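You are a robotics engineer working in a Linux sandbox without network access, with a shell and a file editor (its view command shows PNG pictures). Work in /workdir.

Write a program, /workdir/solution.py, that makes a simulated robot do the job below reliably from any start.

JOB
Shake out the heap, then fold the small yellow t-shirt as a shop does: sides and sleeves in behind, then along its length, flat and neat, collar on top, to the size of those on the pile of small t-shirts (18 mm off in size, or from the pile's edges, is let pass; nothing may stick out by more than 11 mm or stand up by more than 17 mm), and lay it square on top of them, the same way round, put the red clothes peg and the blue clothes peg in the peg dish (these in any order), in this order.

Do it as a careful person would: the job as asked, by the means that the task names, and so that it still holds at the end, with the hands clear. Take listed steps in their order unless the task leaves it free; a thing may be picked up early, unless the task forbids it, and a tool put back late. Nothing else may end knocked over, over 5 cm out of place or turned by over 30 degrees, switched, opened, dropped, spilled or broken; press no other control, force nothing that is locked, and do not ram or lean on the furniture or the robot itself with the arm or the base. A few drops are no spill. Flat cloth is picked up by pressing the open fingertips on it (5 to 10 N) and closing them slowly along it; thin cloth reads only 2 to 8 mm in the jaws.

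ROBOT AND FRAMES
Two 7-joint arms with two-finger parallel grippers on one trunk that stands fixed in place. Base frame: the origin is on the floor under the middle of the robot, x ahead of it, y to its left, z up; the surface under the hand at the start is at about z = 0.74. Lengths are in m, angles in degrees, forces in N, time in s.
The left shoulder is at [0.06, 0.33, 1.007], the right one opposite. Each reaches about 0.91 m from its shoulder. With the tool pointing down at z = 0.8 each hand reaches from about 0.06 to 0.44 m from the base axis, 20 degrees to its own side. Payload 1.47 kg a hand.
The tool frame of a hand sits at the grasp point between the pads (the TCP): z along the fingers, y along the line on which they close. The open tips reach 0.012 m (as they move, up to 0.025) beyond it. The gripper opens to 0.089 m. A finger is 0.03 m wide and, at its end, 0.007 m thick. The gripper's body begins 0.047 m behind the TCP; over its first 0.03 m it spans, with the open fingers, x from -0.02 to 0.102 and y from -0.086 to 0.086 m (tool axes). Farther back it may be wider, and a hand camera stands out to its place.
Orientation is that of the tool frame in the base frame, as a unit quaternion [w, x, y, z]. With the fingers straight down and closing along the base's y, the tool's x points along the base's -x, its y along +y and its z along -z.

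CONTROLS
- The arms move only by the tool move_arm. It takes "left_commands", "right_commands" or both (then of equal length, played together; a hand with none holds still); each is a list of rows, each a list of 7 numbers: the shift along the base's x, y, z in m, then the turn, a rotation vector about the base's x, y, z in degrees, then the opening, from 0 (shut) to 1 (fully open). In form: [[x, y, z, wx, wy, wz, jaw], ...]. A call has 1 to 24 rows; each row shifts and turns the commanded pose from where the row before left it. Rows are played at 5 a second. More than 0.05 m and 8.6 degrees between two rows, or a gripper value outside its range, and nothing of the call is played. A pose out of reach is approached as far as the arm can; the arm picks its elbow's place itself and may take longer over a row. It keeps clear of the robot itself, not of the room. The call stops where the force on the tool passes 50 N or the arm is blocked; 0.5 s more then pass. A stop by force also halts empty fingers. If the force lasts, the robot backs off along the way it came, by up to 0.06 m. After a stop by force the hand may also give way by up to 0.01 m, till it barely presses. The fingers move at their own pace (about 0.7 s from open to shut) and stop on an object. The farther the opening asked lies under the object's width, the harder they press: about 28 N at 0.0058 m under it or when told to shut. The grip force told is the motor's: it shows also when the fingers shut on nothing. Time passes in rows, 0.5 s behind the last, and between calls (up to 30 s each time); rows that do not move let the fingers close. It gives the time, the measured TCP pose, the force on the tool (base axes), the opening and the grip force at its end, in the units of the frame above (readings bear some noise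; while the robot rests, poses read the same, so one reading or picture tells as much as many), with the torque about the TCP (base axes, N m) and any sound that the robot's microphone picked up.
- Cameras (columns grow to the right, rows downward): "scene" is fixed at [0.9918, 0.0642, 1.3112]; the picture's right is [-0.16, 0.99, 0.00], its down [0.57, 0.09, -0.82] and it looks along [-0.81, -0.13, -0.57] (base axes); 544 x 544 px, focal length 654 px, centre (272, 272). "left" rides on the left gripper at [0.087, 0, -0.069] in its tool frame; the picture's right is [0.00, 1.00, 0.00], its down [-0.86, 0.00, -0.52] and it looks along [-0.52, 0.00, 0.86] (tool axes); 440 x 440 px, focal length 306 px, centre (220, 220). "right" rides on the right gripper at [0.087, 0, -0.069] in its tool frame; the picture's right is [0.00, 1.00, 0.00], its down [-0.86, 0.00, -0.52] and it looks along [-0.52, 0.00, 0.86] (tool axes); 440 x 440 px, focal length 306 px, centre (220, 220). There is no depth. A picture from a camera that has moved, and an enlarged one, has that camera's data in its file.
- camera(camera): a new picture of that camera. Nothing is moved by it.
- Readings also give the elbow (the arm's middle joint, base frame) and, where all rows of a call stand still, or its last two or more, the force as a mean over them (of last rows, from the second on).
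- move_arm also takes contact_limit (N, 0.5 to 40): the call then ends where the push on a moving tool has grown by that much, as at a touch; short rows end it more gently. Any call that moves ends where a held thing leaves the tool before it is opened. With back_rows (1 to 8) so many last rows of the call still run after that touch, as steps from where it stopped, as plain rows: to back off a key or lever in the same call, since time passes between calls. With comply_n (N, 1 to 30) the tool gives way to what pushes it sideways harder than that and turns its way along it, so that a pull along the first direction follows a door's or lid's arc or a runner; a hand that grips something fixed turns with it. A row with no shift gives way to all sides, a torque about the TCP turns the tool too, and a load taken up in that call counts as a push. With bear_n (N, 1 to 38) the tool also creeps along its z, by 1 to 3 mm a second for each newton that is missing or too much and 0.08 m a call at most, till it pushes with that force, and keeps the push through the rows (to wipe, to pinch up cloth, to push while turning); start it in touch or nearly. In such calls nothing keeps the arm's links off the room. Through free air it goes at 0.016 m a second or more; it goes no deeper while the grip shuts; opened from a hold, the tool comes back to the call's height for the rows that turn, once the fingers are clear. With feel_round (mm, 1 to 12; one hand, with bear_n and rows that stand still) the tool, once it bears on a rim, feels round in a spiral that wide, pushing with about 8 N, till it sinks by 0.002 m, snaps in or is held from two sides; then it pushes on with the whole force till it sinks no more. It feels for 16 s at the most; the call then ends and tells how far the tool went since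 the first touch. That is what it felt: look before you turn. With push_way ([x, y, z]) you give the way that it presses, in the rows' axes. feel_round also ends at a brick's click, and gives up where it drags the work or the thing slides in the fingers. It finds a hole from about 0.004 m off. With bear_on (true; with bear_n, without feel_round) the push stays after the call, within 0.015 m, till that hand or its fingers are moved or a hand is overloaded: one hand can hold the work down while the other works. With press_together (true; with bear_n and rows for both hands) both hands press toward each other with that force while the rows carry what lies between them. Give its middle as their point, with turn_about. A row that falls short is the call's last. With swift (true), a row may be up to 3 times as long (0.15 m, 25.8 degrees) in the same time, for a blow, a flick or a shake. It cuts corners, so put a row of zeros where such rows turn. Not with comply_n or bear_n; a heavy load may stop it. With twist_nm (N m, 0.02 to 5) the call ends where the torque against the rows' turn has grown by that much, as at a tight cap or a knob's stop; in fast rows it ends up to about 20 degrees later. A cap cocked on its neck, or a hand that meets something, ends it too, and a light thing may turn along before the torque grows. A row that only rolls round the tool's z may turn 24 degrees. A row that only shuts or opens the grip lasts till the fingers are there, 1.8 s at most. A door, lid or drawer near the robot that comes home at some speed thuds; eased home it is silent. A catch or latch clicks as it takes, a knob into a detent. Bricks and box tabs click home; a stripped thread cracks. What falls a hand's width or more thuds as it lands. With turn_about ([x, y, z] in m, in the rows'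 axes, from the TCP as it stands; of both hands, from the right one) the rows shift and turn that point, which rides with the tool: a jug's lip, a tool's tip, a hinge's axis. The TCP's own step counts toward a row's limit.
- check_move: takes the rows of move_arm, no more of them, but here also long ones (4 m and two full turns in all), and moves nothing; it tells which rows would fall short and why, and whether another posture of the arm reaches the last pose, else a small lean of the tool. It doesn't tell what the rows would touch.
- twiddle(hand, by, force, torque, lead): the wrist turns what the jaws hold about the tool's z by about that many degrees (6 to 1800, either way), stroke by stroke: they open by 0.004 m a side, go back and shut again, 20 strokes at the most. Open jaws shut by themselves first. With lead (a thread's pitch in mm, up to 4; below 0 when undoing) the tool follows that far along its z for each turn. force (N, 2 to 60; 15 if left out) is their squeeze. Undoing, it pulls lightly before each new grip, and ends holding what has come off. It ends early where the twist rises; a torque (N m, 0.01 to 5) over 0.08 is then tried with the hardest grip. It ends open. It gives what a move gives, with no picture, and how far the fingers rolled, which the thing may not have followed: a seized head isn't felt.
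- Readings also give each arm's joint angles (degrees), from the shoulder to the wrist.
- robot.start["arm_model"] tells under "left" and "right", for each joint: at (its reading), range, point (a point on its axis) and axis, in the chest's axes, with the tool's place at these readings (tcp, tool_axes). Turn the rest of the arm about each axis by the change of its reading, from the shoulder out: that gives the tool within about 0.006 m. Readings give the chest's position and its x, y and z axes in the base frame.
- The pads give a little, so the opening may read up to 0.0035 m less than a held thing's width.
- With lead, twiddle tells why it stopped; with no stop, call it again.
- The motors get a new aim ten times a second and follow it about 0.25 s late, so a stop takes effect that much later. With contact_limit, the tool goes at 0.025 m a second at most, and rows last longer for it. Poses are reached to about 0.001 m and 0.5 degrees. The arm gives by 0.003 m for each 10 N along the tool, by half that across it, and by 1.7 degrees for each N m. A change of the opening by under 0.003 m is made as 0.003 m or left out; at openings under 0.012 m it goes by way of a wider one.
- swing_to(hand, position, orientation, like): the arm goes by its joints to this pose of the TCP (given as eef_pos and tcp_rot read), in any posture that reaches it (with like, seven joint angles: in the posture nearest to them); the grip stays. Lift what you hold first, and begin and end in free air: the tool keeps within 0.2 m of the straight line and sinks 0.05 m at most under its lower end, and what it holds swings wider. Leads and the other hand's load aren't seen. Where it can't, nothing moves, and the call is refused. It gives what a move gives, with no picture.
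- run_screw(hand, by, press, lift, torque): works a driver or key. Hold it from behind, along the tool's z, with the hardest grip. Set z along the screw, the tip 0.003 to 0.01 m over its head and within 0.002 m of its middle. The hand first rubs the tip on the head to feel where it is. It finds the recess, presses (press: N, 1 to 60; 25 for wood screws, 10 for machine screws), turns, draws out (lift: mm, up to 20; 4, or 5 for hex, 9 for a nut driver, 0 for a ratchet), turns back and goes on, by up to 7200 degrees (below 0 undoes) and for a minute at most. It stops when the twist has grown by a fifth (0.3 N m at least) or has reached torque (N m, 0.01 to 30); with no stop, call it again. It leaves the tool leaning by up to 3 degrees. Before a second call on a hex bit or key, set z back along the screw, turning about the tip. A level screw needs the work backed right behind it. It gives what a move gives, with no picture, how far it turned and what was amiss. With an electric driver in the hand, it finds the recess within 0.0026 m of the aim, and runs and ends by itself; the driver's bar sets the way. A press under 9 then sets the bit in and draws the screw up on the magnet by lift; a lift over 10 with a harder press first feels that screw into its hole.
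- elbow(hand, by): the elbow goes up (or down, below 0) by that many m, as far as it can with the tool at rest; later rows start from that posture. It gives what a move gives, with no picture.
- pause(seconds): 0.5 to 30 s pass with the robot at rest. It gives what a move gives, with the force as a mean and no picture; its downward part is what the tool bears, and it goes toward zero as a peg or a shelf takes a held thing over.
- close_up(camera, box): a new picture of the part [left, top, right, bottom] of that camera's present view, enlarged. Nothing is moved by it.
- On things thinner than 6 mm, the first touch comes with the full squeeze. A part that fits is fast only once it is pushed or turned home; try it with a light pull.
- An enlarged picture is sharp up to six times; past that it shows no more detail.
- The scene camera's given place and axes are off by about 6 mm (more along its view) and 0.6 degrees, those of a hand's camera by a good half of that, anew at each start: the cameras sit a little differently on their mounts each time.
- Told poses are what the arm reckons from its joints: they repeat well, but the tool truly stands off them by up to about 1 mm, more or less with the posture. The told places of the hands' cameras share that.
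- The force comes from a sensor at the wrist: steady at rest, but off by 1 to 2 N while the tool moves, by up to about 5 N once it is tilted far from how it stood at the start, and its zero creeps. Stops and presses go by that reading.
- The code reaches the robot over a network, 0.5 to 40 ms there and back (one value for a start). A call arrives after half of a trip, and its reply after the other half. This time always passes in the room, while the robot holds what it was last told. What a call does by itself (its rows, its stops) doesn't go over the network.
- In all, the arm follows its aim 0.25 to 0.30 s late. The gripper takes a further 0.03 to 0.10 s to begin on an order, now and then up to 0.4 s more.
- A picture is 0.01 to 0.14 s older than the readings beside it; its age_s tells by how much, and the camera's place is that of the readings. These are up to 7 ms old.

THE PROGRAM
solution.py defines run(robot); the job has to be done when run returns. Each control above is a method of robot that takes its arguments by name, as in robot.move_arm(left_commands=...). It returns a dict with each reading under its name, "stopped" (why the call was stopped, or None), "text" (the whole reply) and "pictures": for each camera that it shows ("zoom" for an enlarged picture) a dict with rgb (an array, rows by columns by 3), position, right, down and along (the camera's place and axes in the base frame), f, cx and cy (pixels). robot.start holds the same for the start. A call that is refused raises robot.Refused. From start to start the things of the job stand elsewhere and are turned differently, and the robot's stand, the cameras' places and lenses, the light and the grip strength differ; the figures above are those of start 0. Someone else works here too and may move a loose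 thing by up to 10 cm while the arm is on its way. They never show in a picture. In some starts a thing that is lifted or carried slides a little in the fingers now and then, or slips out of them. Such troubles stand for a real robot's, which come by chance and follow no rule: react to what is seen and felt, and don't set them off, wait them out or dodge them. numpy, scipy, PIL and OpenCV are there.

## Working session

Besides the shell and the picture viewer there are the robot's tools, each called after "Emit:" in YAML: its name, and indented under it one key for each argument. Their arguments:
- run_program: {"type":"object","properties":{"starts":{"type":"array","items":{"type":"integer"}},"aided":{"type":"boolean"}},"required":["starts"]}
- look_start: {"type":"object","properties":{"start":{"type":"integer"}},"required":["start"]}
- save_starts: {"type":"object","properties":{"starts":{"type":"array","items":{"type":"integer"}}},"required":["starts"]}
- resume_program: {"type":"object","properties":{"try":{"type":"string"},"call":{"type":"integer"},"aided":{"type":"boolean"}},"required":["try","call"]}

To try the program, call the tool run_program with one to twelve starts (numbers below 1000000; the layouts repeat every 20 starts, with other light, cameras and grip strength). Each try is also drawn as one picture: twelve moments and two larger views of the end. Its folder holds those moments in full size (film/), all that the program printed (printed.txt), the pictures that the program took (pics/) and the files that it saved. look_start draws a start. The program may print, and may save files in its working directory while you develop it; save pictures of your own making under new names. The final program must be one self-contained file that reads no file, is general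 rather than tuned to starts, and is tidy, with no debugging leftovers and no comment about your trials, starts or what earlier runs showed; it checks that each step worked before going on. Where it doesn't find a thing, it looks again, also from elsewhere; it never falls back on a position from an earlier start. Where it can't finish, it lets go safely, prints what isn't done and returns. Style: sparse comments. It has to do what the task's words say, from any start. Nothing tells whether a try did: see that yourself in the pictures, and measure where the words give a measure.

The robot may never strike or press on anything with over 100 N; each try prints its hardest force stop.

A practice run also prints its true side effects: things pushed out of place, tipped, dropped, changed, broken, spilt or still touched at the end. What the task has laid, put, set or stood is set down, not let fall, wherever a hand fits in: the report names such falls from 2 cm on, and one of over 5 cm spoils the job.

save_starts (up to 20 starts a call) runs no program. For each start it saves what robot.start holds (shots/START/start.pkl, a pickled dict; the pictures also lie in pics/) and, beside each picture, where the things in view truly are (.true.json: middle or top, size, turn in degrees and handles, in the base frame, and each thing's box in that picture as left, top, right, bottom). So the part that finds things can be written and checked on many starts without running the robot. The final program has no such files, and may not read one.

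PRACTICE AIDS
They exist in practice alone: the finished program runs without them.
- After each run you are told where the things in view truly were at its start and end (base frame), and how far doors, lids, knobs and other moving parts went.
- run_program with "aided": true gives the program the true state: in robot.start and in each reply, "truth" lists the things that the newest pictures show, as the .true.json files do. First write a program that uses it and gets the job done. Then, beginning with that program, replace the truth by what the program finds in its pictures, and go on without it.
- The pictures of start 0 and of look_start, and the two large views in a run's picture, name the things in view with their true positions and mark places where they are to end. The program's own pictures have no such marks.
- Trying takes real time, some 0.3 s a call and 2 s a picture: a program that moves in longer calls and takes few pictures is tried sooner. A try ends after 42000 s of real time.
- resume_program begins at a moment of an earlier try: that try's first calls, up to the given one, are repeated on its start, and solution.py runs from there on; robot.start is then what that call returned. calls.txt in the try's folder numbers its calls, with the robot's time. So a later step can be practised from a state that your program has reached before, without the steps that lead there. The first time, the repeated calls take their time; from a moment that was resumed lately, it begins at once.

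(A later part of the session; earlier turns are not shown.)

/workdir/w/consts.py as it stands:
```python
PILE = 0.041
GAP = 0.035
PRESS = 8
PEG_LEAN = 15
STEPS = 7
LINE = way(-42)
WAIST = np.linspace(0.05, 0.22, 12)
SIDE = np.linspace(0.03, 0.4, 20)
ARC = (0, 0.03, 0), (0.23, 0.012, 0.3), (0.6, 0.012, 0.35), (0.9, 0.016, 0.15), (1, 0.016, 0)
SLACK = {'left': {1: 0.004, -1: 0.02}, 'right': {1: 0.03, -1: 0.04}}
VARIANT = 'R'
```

```bash
cd /workdir && ls -la . w runs | head -120 && cat w/mk.sh && wc -l w/*.py
```

```text
.:
total 80
drwxr-xr-x  7 agent agent  4096 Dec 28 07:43 .
drwxr-xr-x 22 root  root   4096 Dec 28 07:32 ..
drwxr-xr-x  2 agent agent  4096 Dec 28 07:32 pics
drwxr-xr-x 51 agent agent  4096 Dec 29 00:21 runs
drwxr-xr-x 22 agent agent  4096 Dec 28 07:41 shots
-rw-r--r--  1 agent agent 49515 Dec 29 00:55 solution.py
drwxr-xr-x  3 agent agent  4096 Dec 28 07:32 start0
drwxr-xr-x  2 agent agent  4096 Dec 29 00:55 w

runs:
total 204
drwxr-xr-x 51 agent agent 4096 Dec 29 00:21 .
drwxr-xr-x  7 agent agent 4096 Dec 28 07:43 ..
drwxr-xr-x  4 agent agent 4096 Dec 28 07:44 002_start0
drwxr-xr-x  4 agent agent 4096 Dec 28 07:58 003_start0
drwxr-xr-x  4 agent agent 4096 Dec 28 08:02 004_start0
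drwxr-xr-x  4 agent agent 4096 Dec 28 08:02 004_start1
drwxr-xr-x  4 agent agent 4096 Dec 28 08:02 004_start13
drwxr-xr-x  4 agent agent 4096 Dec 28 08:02 004_start17
drwxr-xr-x  4 agent agent 4096 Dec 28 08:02 004_start2
drwxr-xr-x  4 agent agent 4096 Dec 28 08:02 004_start5
drwxr-xr-x  4 agent agent 4096 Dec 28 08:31 005_start0
drwxr-xr-x  4 agent agent 4096 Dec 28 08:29 005_start1
drwxr-xr-x  4 agent agent 4096 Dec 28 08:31 005_start10
drwxr-xr-x  4 agent agent 4096 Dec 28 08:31 005_start14
drwxr-xr-x  4 agent agent 4096 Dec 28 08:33 005_start4
drwxr-xr-x  4 agent agent 4096 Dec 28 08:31 005_start8
drwxr-xr-x  4 agent agent 4096 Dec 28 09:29 006_start0
drwxr-xr-x  4 agent agent 4096 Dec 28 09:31 006_start1
drwxr-xr-x  4 agent agent 4096 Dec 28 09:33 006_start10
drwxr-xr-x  4 agent agent 4096 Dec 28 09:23 006_start12
drwxr-xr-x  4 agent agent 4096 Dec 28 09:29 006_start14
drwxr-xr-x  4 agent agent 4096 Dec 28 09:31 006_start17
drwxr-xr-x  4 agent agent 4096 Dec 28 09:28 006_start19
drwxr-xr-x  4 agent agent 4096 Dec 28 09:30 006_start2
drwxr-xr-x  4 agent agent 4096 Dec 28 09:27 006_start4
drwxr-xr-x  4 agent agent 4096 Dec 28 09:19 006_start5
drwxr-xr-x  4 agent agent 4096 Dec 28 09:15 006_start7
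drwxr-xr-x  4 agent agent 4096 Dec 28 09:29 006_start8
drwxr-xr-x  4 agent agent 4096 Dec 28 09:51 007_start16
drwxr-xr-x  4 agent agent 4096 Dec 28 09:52 007_start5
drwxr-xr-x  4 agent agent 4096 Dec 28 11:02 008_start0
drwxr-xr-x  4 agent agent 4096 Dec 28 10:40 008_start1
drwxr-xr-x  4 agent agent 4096 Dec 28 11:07 008_start10
drwxr-xr-x  4 agent agent 4096 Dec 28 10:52 008_start12
drwxr-xr-x  4 agent agent 4096 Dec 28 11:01 008_start14
drwxr-xr-x  4 agent agent 4096 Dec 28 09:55 008_start16
drwxr-xr-x  4 agent agent 4096 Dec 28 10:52 008_start19
drwxr-xr-x  4 agent agent 4096 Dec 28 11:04 008_start2
drwxr-xr-x  4 agent agent 4096 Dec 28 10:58 008_start4
drwxr-xr-x  4 agent agent 4096 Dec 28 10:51 008_start5
drwxr-xr-x  4 agent agent 4096 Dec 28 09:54 008_start7
drwxr-xr-x  4 agent agent 4096 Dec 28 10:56 008_start9
drwxr-xr-x  4 agent agent 4096 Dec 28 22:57 009_start2
drwxr-xr-x  4 agent agent 4096 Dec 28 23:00 010_start0
drwxr-xr-x  4 agent agent 4096 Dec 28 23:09 011_start2
drwxr-xr-x  4 agent agent 4096 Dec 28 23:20 012_start2
drwxr-xr-x  4 agent agent 4096 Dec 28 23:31 013_start2
drwxr-xr-x  4 agent agent 4096 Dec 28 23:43 014_start2
drwxr-xr-x  4 agent agent 4096 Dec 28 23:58 015_start2
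drwxr-xr-x  4 agent agent 4096 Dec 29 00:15 016_start2
drwxr-xr-x  4 agent agent 4096 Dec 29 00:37 017_start2

w:
total 25280
drwxr-xr-x 2 agent agent    4096 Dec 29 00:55 .
drwxr-xr-x 7 agent agent    4096 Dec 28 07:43 ..
-rw-r--r-- 1 agent agent 1420165 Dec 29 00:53 a.png
-rw-r--r-- 1 agent agent    5981 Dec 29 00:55 arms.py
-rw-r--r-- 1 agent agent    4862 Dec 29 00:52 arms_old.py
-rw-r--r-- 1 agent agent 4881662 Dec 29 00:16 b.png
-rw-r--r-- 1 agent agent     322 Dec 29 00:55 consts.py
-rw-r--r-- 1 agent agent    2380 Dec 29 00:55 dbg.py
-rw-r--r-- 1 agent agent    1443 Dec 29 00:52 dbg_old.py
-rw-r--r-- 1 agent agent     583 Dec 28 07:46 e1.py
-rw-r--r-- 1 agent agent    2650 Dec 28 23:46 e10.py
-rw-r--r-- 1 agent agent    2610 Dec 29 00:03 e11.py
-rw-r--r-- 1 agent agent    4124 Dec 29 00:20 e12.py
-rw-r--r-- 1 agent agent     460 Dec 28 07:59 e2.py
-rw-r--r-- 1 agent agent    2835 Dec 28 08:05 e3.py
-rw-r--r-- 1 agent agent    5614 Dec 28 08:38 e4.py
-rw-r--r-- 1 agent agent   11561 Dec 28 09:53 e5.py
-rw-r--r-- 1 agent agent    2943 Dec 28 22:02 e6.py
-rw-r--r-- 1 agent agent    2891 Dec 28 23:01 e7.py
-rw-r--r-- 1 agent agent    3746 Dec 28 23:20 e8.py
-rw-r--r-- 1 agent agent    3314 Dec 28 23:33 e9.py
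-rw-r--r-- 1 agent agent     931 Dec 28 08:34 ends.py
-rw-r--r-- 1 agent agent    1455 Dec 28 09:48 feas.py
-rw-r--r-- 1 agent agent    2562 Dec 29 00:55 head.py
-rw-r--r-- 1 agent agent   28236 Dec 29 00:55 job.py
-rw-r--r-- 1 agent agent    1989 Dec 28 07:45 kin.py
-rw-r--r-- 1 agent agent     937 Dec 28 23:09 last.py
-rw-r--r-- 1 agent agent    3234 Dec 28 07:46 lib0.py
-rw-r--r-- 1 agent agent    5415 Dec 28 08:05 lib1.py
-rw-r--r-- 1 agent agent    7011 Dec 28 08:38 lib2.py
-rw-r--r-- 1 agent agent      97 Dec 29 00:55 mk.sh
-rw-r--r-- 1 agent agent    2800 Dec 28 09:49 mock.py
-rw-r--r-- 1 agent agent     428 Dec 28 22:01 mock2.py
-rw-r--r-- 1 agent agent    1663 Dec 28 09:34 rowsview.py
-rw-r--r-- 1 agent agent    2020 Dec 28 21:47 rv.py
-rw-r--r-- 1 agent agent     851 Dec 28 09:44 seg0.py
-rw-r--r-- 1 agent agent    1096 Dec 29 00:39 segt.py
-rw-r--r-- 1 agent agent     925 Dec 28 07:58 sheet.py
-rw-r--r-- 1 agent agent    1780 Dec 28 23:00 st.py
-rw-r--r-- 1 agent agent 3028954 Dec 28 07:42 starts0.png
-rw-r--r-- 1 agent agent 3001203 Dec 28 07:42 starts1.png
-rw-r--r-- 1 agent agent 3105896 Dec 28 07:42 starts2.png
-rw-r--r-- 1 agent agent 3172177 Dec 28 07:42 starts3.png
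-rw-r--r-- 1 agent agent     564 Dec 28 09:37 t1.py
-rw-r--r-- 1 agent agent 1506956 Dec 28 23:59 t_009.png
-rw-r--r-- 1 agent agent 1506956 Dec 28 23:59 t_010.png
-rw-r--r-- 1 agent agent  772770 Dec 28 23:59 t_011.png
-rw-r--r-- 1 agent agent  744825 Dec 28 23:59 t_012.png
-rw-r--r-- 1 agent agent  831316 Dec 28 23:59 t_013.png
-rw-r--r-- 1 agent agent 1657483 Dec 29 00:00 t_014.png
-rw-r--r-- 1 agent agent     623 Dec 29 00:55 tail.py
-rw-r--r-- 1 agent agent    1115 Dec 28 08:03 tri.py
-rw-r--r-- 1 agent agent    1290 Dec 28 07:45 util.py
cd /workdir/w; cat head.py consts.py dbg.py vis.py arms.py job.py ${1:-tail.py} > ../solution.py
   124 w/arms.py
   101 w/arms_old.py
    11 w/consts.py
    35 w/dbg.py
    28 w/dbg_old.py
    13 w/e1.py
    46 w/e10.py
    46 w/e11.py
    65 w/e12.py
    13 w/e2.py
    55 w/e3.py
   107 w/e4.py
   202 w/e5.py
    54 w/e6.py
    55 w/e7.py
    59 w/e8.py
    54 w/e9.py
    16 w/ends.py
    28 w/feas.py
    86 w/head.py
   521 w/job.py
    45 w/kin.py
    18 w/last.py
    62 w/lib0.py
    98 w/lib1.py
   129 w/lib2.py
    54 w/mock.py
     8 w/mock2.py
    32 w/rowsview.py
    36 w/rv.py
    17 w/seg0.py
    18 w/segt.py
    14 w/sheet.py
    33 w/st.py
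    11 w/t1.py
    15 w/tail.py
    19 w/tri.py
    26 w/util.py
   189 w/vis.py
    79 w/vis_old.py
  2622 total
```

```bash
cd /workdir && cat w/head.py w/consts.py w/dbg.py w/tail.py w/vis.py
```

```text
import cv2
import numpy as np
from numpy.linalg import norm
from scipy.spatial.transform import Rotation as Rot
from scipy.stats import theilslopes

TABLE = 0.74
HANDS = ('left', 'right')
SHOULDER = {'left': np.array([0.06, 0.33, 1.007]), 'right': np.array([0.06, -0.33, 1.007])}
POSTURE = {'left': [30, 10, 0, 80, 0, 100, 0], 'right': [10, 10, 0, 80, 0, 100, 0]}
FULL = 0.089
NIB = 0.024
UP = np.array([0., 0., 1.])


def unit(v):
    return np.asarray(v, float) / (norm(v) + 1e-12)


def way(degrees):
    return np.array([np.cos(np.radians(degrees)), np.sin(np.radians(degrees))])


def angle(v):
    return np.degrees(np.arctan2(v[1], v[0]))


def wrap(a, period=360):
    return (a + period / 2) % period - period / 2


def leftof(v):
    return np.array([-v[1], v[0]])


def at(xy, height):
    return np.array([xy[0], xy[1], TABLE + height])


def tilt(toward, lean):
    e = way(toward)
    return Rot.from_rotvec(np.radians(lean) * np.array([e[1], -e[0], 0]))


def facing(heading, lean=0.):
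    """Fingers down, camera toward heading, fingertips leaning that way."""
    return tilt(heading, lean) * Rot.from_euler('z', heading, degrees=True) * Rot.from_euler('x', 180, degrees=True)


def azimuth(hand, p):
    return angle(np.asarray(p)[:2] - SHOULDER[hand][:2])


def stretch(hand, nib, rot):
    """Distance from shoulder to wrist that a fingertip pose asks for."""
    z = rot.apply(UP)
    flange = np.asarray(nib) - (0.247 + NIB) * z - SHOULDER[hand]
    return norm(flange - 0.076 * unit(flange - (flange @ z) * z))


def reaching(hand, nib, rot, limit=0.618):
    """The orientation rot, leant away from the shoulder as far as the reach needs."""
    tries = [tilt(azimuth(hand, nib), lean) * rot for lean in range(0, 88, 3)]
    return next((r for r in tries if stretch(hand, nib, r) < limit), min(tries, key=lambda r: stretch(hand, nib, r)))


def stance(hand, xy, heading, least=0):
    """The heading and lean nearest to those asked for that reach a place on the table."""
    own = azimuth(hand, xy)
    for share in np.linspace(0, 1, 11):
        h = heading + (own - heading) * share
        for lean in range(least, max(least, int(16 + 32 * share)) + 1, 2):
            if stretch(hand, at(xy, 0.03), facing(h, lean)) < 0.625:
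                return h, lean
    return own, 48


def natural(hand, xy, heading):
    """The heading or its opposite, whichever is easier on the wrist."""
    return azimuth(hand, xy) + wrap(heading - azimuth(hand, xy), 180)


def span(hand, xy):
    return norm(np.asarray(xy)[:2] - SHOULDER[hand][:2])


PILE = 0.041
GAP = 0.035
PRESS = 8
PEG_LEAN = 15
STEPS = 7
LINE = way(-42)
WAIST = np.linspace(0.05, 0.22, 12)
SIDE = np.linspace(0.03, 0.4, 20)
ARC = (0, 0.03, 0), (0.23, 0.012, 0.3), (0.6, 0.012, 0.35), (0.9, 0.016, 0.15), (1, 0.016, 0)
SLACK = {'left': {1: 0.004, -1: 0.02}, 'right': {1: 0.03, -1: 0.04}}
VARIANT = 'R'
import sys, time, traceback, signal
np.set_printoptions(precision=3, suppress=True, linewidth=250)
LOG = open('log.txt', 'w'); T0 = time.time(); TRUTH = {}
def say(*a): print(*[round(float(x), 4) if isinstance(x, (float, np.floating)) else x for x in a], file=LOG, flush=True)
def _dog(*a): raise SystemExit('watchdog')
try: signal.signal(signal.SIGVTALRM, _dog); signal.setitimer(signal.ITIMER_VIRTUAL, 600, 5)
except Exception as e: say('no watchdog', e)
class Spy:
    def __init__(s, robot): s.robot = robot; s.start = robot.start; s.Refused = robot.Refused; s.n = 0; s.note(robot.start); s.old = None
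    def note(s, r):
        for t in r.get('truth') or []:
            if 'centre' in t:
                if 'yellow' not in t['name'] and (t['name'] not in TRUTH or norm(np.subtract(t['centre'], TRUTH[t['name']]['centre'])) > 0.003): say('   thing', t['name'], t['centre'], t.get('yaw'), t.get('tilt'))
                TRUTH[t['name']] = t
    def __getattr__(s, name):
        def call(**k):
            if time.time() - T0 > LIMIT and name == 'camera' and not getattr(s, 'late', 0): s.late = 1; raise Unfinished('real time')
            r = getattr(s.robot, name)(**k); s.n += 1
            f = sys._getframe(1); names = []
            while f and f.f_code.co_name != 'run': names.append(f.f_code.co_name); f = f.f_back
            tag = '.'.join(n for n in names[::-1] if n not in ('play', 'move', 'flatten', 'fold'))
            if name == 'camera':
                say(f'#{s.n} look', k['camera'], tag)
                for t in r.get('truth') or []:
                    if 'yellow' in t['name']: say('   truth', {k: v for k, v in t.items() if k not in ('name', 'box')})
                s.note(r); return r
            if name == 'check_move': return r
            hs = [h for h in HANDS if h + '_commands' in k or k.get('hand') == h]
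            say(f"#{s.n} [{r['time_s']:.1f}s/{time.time()-T0:.0f}] {tag or 'run'}", *[f"{h[0]}:{np.array(r[h+'_eef_pos'])} F{np.array(r[h+'_force'])} w{r[h+'_width']} J{np.round(r[h+'_joint angles']).astype(int)}" for h in hs])
            for l in r['text'].split('\n'):
                key = l.split(':')[0]
                if l and not (key.startswith(('left_', 'right_', 'chest', 'time_s', 'truth', 'stops so far', 'hardest')) or 'allow a turn' in key): say('     >', l[:260])
            return r
        return call
LIMIT = 9000
_run = run
def run(robot):
    global VARIANT
    VARIANT = 'RF'[int(round(robot.start['right_eef_pos'][0] * 1e4)) % 2]
    say('VARIANT', VARIANT)
    spy = Spy(robot); jobs = []; init = Job.__init__
    Job.__init__ = lambda s, r: (init(s, r), jobs.append(s))[0]
    try: _run(spy)
    except Exception: say(traceback.format_exc())
    try:
        j = jobs[0]; spy.late = 1
        if hasattr(j, 'drawn'):
            c = j.pile + max(0, j.drawn - 0.012) * (j.drawn > 0.03) * j.pile_axis
            for dy in (-0.06, 0.06): j.peek('right', c + [-0.02, dy], 0.04, 0.36)
    except Exception: say(traceback.format_exc())
RES = 0.002
WOOD = np.array([185., 140., 98.])
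GX, GY, GN = 1.15, 0.45, (520, 720)


def cell(xy):
    xy = np.asarray(xy, float)
    return np.stack([GY - xy[..., 1], GX - xy[..., 0]], -1) / RES


def place(uv):
    uv = np.asarray(uv, float)
    return np.stack([GX - uv[..., 1] * RES, GY - uv[..., 0] * RES], -1)


def disc(r):
    n = 2 * int(round(r / RES)) + 1
    return cv2.getStructuringElement(cv2.MORPH_ELLIPSE, (n, n))


def opened(mask, r):
    return cv2.morphologyEx(mask.astype('u1'), cv2.MORPH_OPEN, disc(r))


def closed(mask, r):
    return cv2.morphologyEx(mask.astype('u1'), cv2.MORPH_CLOSE, disc(r))


def blobs(mask, least=0.):
    """The filled outlines of a mask, largest first."""
    found = cv2.findContours(mask.astype('u1'), cv2.RETR_EXTERNAL, cv2.CHAIN_APPROX_NONE)[0]
    found = sorted((c for c in found if cv2.contourArea(c) * RES ** 2 > least), key=cv2.contourArea, reverse=True)
    return [Blob(c) for c in found[:8]]


class Blob:
    def __init__(self, contour):
        self.mask = cv2.drawContours(np.zeros(GN, 'u1'), [contour], -1, 1, -1)
        self.edge = place(contour[:, 0])
        self.points = place(np.argwhere(self.mask)[:, ::-1])
        self.centre = self.points.mean(0)
        self.area = len(self.points) * RES ** 2

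    def turn(self, r):
        """How sharply the outline turns outward at each of its points, seen over a length r."""
        n = int(r / RES / 1.1)
        back, ahead = self.edge - np.roll(self.edge, n, 0), np.roll(self.edge, -n, 0) - self.edge
        return wrap(angle(ahead.T) - angle(back.T))

    def inside(self, xy, inset):
        """A place just inside the outline near xy, and the way that leads outward from it."""
        rim = self.edge[np.argmin(norm(self.edge - xy, axis=1))]
        out = unit(rim - self.points[norm(self.points - rim, axis=1) < 0.04].mean(0))
        return rim - inset * out, out

    def tip(self, toward):
        """The corner that lies far out in a direction."""
        return self.edge[np.argmax(self.edge @ toward + 0.0005 * self.turn(0.025))]

    def flap(self):
        """The corner of a square flap, as a cuff makes it: the inner end of a straight stretch between two corners."""
        rim = cv2.convexHull(cell(self.edge).astype('f4'))
        whole = Blob(cv2.findContours(cv2.fillPoly(np.zeros(GN, 'u1'), [rim.round().astype('i4')], 1),
                                      cv2.RETR_EXTERNAL, cv2.CHAIN_APPROX_NONE)[0][0])
        turn, n = whole.turn(0.035), len(whole.edge)
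        gap = np.array([norm(self.edge - p, axis=1).min() for p in whole.edge])
        best = -1e9, 0, 0
        for i in range(n):
            for j in range(i + 36, i + 50):
                run = np.arange(i, j) % n
                bow = np.abs((whole.edge[run] - whole.edge[i]) @ leftof(unit(whole.edge[j % n] - whole.edge[i])))
                best = max(best, (turn[i] + turn[j % n] - 6000 * (bow + gap[run]).mean(), i, j % n))
        end = min(whole.edge[list(best[1:])], key=lambda p: norm(p - whole.centre))
        return self.edge[np.argmax(self.turn(0.018) - 3000 * norm(self.edge - end, axis=1))]

    def hem(self):
        """The two corners of a square end as wide as the shirt's body, if one faces the robot."""
        best, some = (0,), self.points[::3]
        for u in map(way, range(-60, 61, 2)):
            along, across = some @ u, some @ leftof(u)
            start = np.percentile(along, 1)
            band = across[along < start + 0.12]
            width = np.ptp(np.percentile(band, [0.5, 99.5]))
            fill = 3 * len(band) * RES ** 2 / (0.122 * width)
            if 0.27 < width < 0.385 and fill > best[0]:
                best = fill, u, start
        if best[0] < 0.95 or self.area < 0.1:
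            return None
        _, u, start = best
        rim = self.edge[self.edge @ u < start + 0.12]
        return [rim[np.argmax(rim @ (side * leftof(u) - u))] for side in (1, -1)]

    def flank(self, origin, u, side, stations):
        """How far the outline lies from an axis, to one side of it, at stations along it."""
        along, out = (self.edge - origin) @ u, side * (self.edge - origin) @ leftof(u)
        return np.array([out[np.abs(along - s) < 0.004].max(initial=-1) for s in stations])

    def frame(self, guess):
        """Middle, axis (the one nearest to a guess), length and width of a rectangular thing."""
        chords = np.roll(self.edge, -5, 0) - np.roll(self.edge, 5, 0)
        slopes = angle(chords.T)
        mean = np.degrees(np.angle(np.exp(4j * np.radians(slopes)).sum())) / 4
        for _ in range(3):
            off = wrap(slopes - mean, 90)
            mean += np.sum(off[np.abs(off) < 15]) / max(1, np.sum(np.abs(off) < 15))
        u = way(guess + wrap(mean - guess, 90))
        ends = []
        for e in (u, leftof(u)):
            stations = np.linspace(*np.percentile((self.points - self.centre) @ leftof(e), [12, 88]), 15)
            ends.append([np.median(self.flank(self.centre, leftof(e), side, stations)) for side in (-1, 1)])
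        (front, back), (left, right) = ends
        return self.centre + (front - back) / 2 * u + (left - right) / 2 * leftof(u), u, front + back, left + right

    def long_axis(self):
        return np.linalg.eigh(np.cov(self.points.T))[1][:, 1]


def grown(mask, r):
    return cv2.distanceTransform((mask == 0).astype('u1'), cv2.DIST_L2, 3) * RES <= r


def smooth(values, weight, r, doubt=1e-3):
    """The local mean of values over the places that have weight."""
    def blur(a):
        small = cv2.resize(a.astype('f4'), None, fx=0.25, fy=0.25, interpolation=cv2.INTER_AREA)
        return cv2.resize(cv2.GaussianBlur(small, (0, 0), r / RES / 4), GN[::-1])
    return blur(values * weight) / (blur(weight) + doubt)


class View:
    """A picture laid out on a level plane, with its colours sorted."""

    def __init__(self, pic, height=0.005):
        self.pic = pic
        xy = place(np.dstack(np.meshgrid(np.arange(GN[1]), np.arange(GN[0]))))
        ray = np.dstack([xy, np.full(GN, TABLE + height)]) - pic['position']
        depth = np.maximum(ray @ pic['along'], 1e-3)
        u = pic['cx'] + pic['f'] * (ray @ pic['right']) / depth - 0.5
        v = pic['cy'] + pic['f'] * (ray @ pic['down']) / depth - 0.5
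        rows, cols = pic['rgb'].shape[:2]
        self.seen = (u > 0) & (u < cols - 1) & (v > 0) & (v < rows - 1)
        rgb = cv2.GaussianBlur(np.asarray(pic['rgb'], 'f4'), (0, 0), 0.7)
        self.rgb = cv2.remap(rgb, u.astype('f4'), v.astype('f4'), cv2.INTER_LINEAR) * self.seen[..., None]
        r, g, b = np.moveaxis(self.rgb + 1, 2, 0)
        woody = (r > g) & (g > b) & (b > 0.55 * g) & (g > 60) & (r > 1.15 * b)
        wood = np.median(self.rgb[woody], axis=0) if woody.sum() > 500 else WOOD
        hue = (g - b) / np.maximum(r - b, 8) - (wood[1] - wood[2]) / (wood[0] - wood[2])
        rich = wood[2] / wood[1] - b / g
        warm = (r > g * 0.97) & (r > 1.25 * b) & (g > 18)
        dim = np.clip(1 - g / wood[1], 0, 1)
        self.sure = opened(warm & (hue + 0.45 * rich - 0.22 * dim > 0.2) & (hue > 0.08) & (rich > 0.22), 0.004)
        bare = woody & (np.abs(hue) < 0.06) & (r < 252) & ~grown(self.sure, 0.03)
        hue = hue - smooth(hue, bare, 0.05)
        soft = cv2.GaussianBlur(hue, (0, 0), 1.5)
        # Overexposed wood looks yellowish, so there the cloth has to outdo the wood around it.
        glare = woody & (r > 250) & (rich < 0.05) & (g < 235) & ~grown(self.sure, 0.06)
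        bar = 0.028 + (r > 248) * 2 * smooth(np.maximum(hue, 0), glare, 0.05, 0.04)
        plain = (hue + 0.45 * rich - 0.22 * dim > 0.08) & (hue > 0.055) & (rich > 0.06)
        shiny = (soft > bar) & (hue > 0.6 * bar) & (dim < 0.1)
        self.yellow = warm & (plain & grown(self.sure, 0.03) | shiny & grown(self.sure, 0.12))
        self.wood = woody & ~self.yellow
        r, g, b = np.moveaxis((self.rgb + 4) * (WOOD / wood) * (wood[1] / WOOD[1]), 2, 0)
        self.colours = {'green': (g > 1.08 * r) & (g > 1.14 * b) & (g > 0.25 * wood[1]),
                        'teal': (g > 1.25 * r) & (b > 0.86 * g) & (b < 1.22 * g),
                        'blue': (b > 1.25 * g) & (b > 1.3 * r),
                        'red': (r > 1.9 * g) & (r > 1.9 * b) & (b > 0.55 * g) & (r > 0.25 * wood[0]),
                        'pale': rich < -0.14}

    def shirt(self):
        cloth = closed(self.yellow, 0.002)
        cloth |= closed(cloth, 0.03) & grown(self.motif(), 0.006)
        found = blobs(opened(cloth, 0.004), 0.004)
        return max(found, key=lambda b: self.sure[b.mask > 0].sum(), default=None)

    def motif(self):
        return (self.colours['pale'] | self.colours['red']) & ~self.colours['teal'] & ~self.colours['green']

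    def things(self, colour, least, most=1.):
        return [b for b in blobs(opened(closed(self.colours[colour], 0.004), 0.002), least) if b.area < most]

    def table_edge(self, xy):
        """How far ahead the table begins, on the robot's side of xy."""
        (left, top), (right, _) = cell([xy + [-0.14, 0.12], xy - [0, 0.12]]).astype(int)
        light = cv2.blur(np.log(self.rgb[top:, left:right] + 10), (5, 3))
        valid = self.seen[top:, left:right]
        change = np.abs(light[:-7] - light[7:]).max(2) * (valid[:-7] & valid[7:])
        change = np.percentile(change, 30, axis=1)
        first = np.argmax(change > min(0.12, 0.5 * change.max()))
        return place([0, top + first + 6])[0]
```

```bash
cd /workdir && cat w/arms.py
```

```text
class Unfinished(Exception):
    pass


class Arms:
    """Moves the hands; places are those of the shut fingertips."""

    def __init__(self, robot):
        self.robot = robot
        self.now = robot.start
        self.jaw = {h: 1. for h in HANDS}
        self.grip = {}

    def rot(self, hand):
        return Rot.from_quat(np.roll(self.now[hand + '_tcp_rot'], -1))

    def nib(self, hand):
        return np.array(self.now[hand + '_eef_pos']) + NIB * self.rot(hand).apply(UP)

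    def force(self, hand):
        return np.array(self.now[hand + '_force'])

    def holding(self, hands):
        return [h for h in hands if self.now[h + '_width'] > 0.0009]

    def there(self, hand, nib, slack=0.012):
        return norm(self.nib(hand) - nib) < slack

    def play(self, rows, **options):
        for i in range(0, len(next(iter(rows.values()))), 24):
            part = {h + '_commands': np.array(r[i:i + 24], float).tolist() for h, r in rows.items()}
            self.now = self.robot.move_arm(**part, **options)
            for h in rows:
                self.jaw[h] = part[h + '_commands'][-1][6]
            if self.now['stopped']:
                return False
        return True

    def move(self, paths, step=0.048, **options):
        """paths: for each hand a list of (nib, orientation, opening); what is left out stays."""
        last = {h: (self.nib(h), self.rot(h), self.jaw[h]) for h in paths}
        rows = {h: [] for h in paths}
        turn = 8.4 * min(2.5, max(1, step / 0.048))
        for stops in zip(*paths.values()):
            legs, n = {}, 1
            for h, stop in zip(paths, stops):
                p0, r0, j0 = last[h]
                p1, r1, j1 = last[h] = [*stop, *last[h][len(stop):]]
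                spin = (r1 * r0.inv()).as_rotvec(degrees=True)
                shift = p1 - p0 - NIB * (r1.apply(UP) - r0.apply(UP))
                n = max(n, int(np.ceil(max(norm(shift) / step, norm(spin) / turn) - 1e-6)))
                legs[h] = shift, spin, j0, j1
            for h, (shift, spin, j0, j1) in legs.items():
                rows[h] += [[*shift / n, *spin / n, j] for j in np.linspace(j0, j1, n + 1)[1:]]
        return self.play(rows, swift=step > 0.049, **options)

    def swing(self, hand, nib, rot):
        self.now = self.robot.swing_to(hand=hand, position=(nib - NIB * rot.apply(UP)).tolist(),
                                       orientation=np.roll(rot.as_quat(), 1).tolist(), like=POSTURE[hand])

    def travel(self, poses):
        """Takes empty hands to (nib, orientation, opening), clear of what lies on the table."""
        def path(hand):
            start, (nib, rot, jaw) = self.nib(hand), poses[hand]
            turn = (rot * self.rot(hand).inv()).as_rotvec()
            via = start + 0.4 * (nib - start)
            via[2] = max(via[2], TABLE + 0.14)
            return [(via, Rot.from_rotvec(0.4 * turn) * self.rot(hand)), (nib, rot, jaw)]
        for hands in (list(poses), *([h] for h in poses)):
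            hands = [h for h in hands if not self.there(h, poses[h][0], 0.02) or self.jaw[h] != poses[h][2]
                     or (poses[h][1] * self.rot(h).inv()).magnitude() > 0.08]
            if hands:
                self.move({h: path(h) for h in hands}, 0.11)
        return all(self.there(h, poses[h][0], 0.02) for h in poses)

    def carry(self, paths, step=0.048):
        """Takes held cloth through places; tells whether every hand still holds it."""
        for _ in range(3):
            self.move({h: [(p, reaching(h, p, facing(*self.grip[h]))) for p in path] for h, path in paths.items()}, step)
            if len(self.holding(paths)) < len(paths):
                return False
            passed = min(np.argmin(norm(np.array(path) - self.nib(h), axis=1)) for h, path in paths.items())
            if all(self.there(h, path[-1], 0.02) for h, path in paths.items()):
                break
            paths = {h: path[min(passed + 1, len(path) - 1):] for h, path in paths.items()}
        return True

    def pinch(self, targets, width=0.04, base=0., lift=0.03):
        """targets: for each hand a place, a heading and a least lean; the fingers close across the heading."""
        poses = {}
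        short = NIB + 0.030 - np.sqrt(0.055 ** 2 - (width / 2 - 0.0089) ** 2)
        for h, (xy, *wish) in targets.items():
            self.grip[h] = _, lean = stance(h, xy, *wish)
            rot = facing(*self.grip[h])
            poses[h] = at(xy, base + 0.002 + 0.012 * np.sin(np.radians(lean))) + short * rot.apply(UP), rot
        if not self.travel({h: (p + 0.07 * UP, r, width / FULL) for h, (p, r) in poses.items()}):
            return False
        self.move({h: [(p + z * UP, r) for z in (0.04, 0.018, 0.004, 0)] for h, (p, r) in poses.items()})
        if not all(self.there(h, p, 0.014) for h, (p, r) in poses.items()):
            self.release(targets)
            return False
        rows = {}
        for h in targets:
            trim = np.clip((self.force(h)[2] - 5) * 0.0003, -0.0015, 0.006)
            rock = 0.0012 * way(self.grip[h][0])
            rows[h] = [[*rock * (-1) ** k, trim * (k == 0), 0, 0, 0, width / FULL * max(0, 1 - (k + 1) / 4)]
                       for k in range(8)] + [[0, 0, lift / 3, 0, 0, 0, 0], [0, 0, lift * 2 / 3, 0, 0, 0, 0]]
        self.play(rows)
        if len(self.holding(targets)) < len(targets):
            self.play({h: [[0, 0, 0.008 - lift, 0, 0, 0, 0]] for h in targets})
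            self.release(targets)
            return False
        return True

    def release(self, hands, away=np.zeros(2)):
        steps = (0.001, 0.0015), (0.002, 0.002), (0.008, 0.003), (0.02, 0.02), (0, 0.045)
        self.play({h: [[*far * away, up, 0, 0, 0, 0.3] for far, up in steps] for h in hands})

    def shake(self, hands, size):
        self.play({h: [[0, 0, -size, 0, 0, 0, 0], [0] * 7, [0, 0, size, 0, 0, 0, 0], [0] * 7] * 2 for h in hands},
                  swift=True)
        return len(self.holding(hands)) == len(hands)
```

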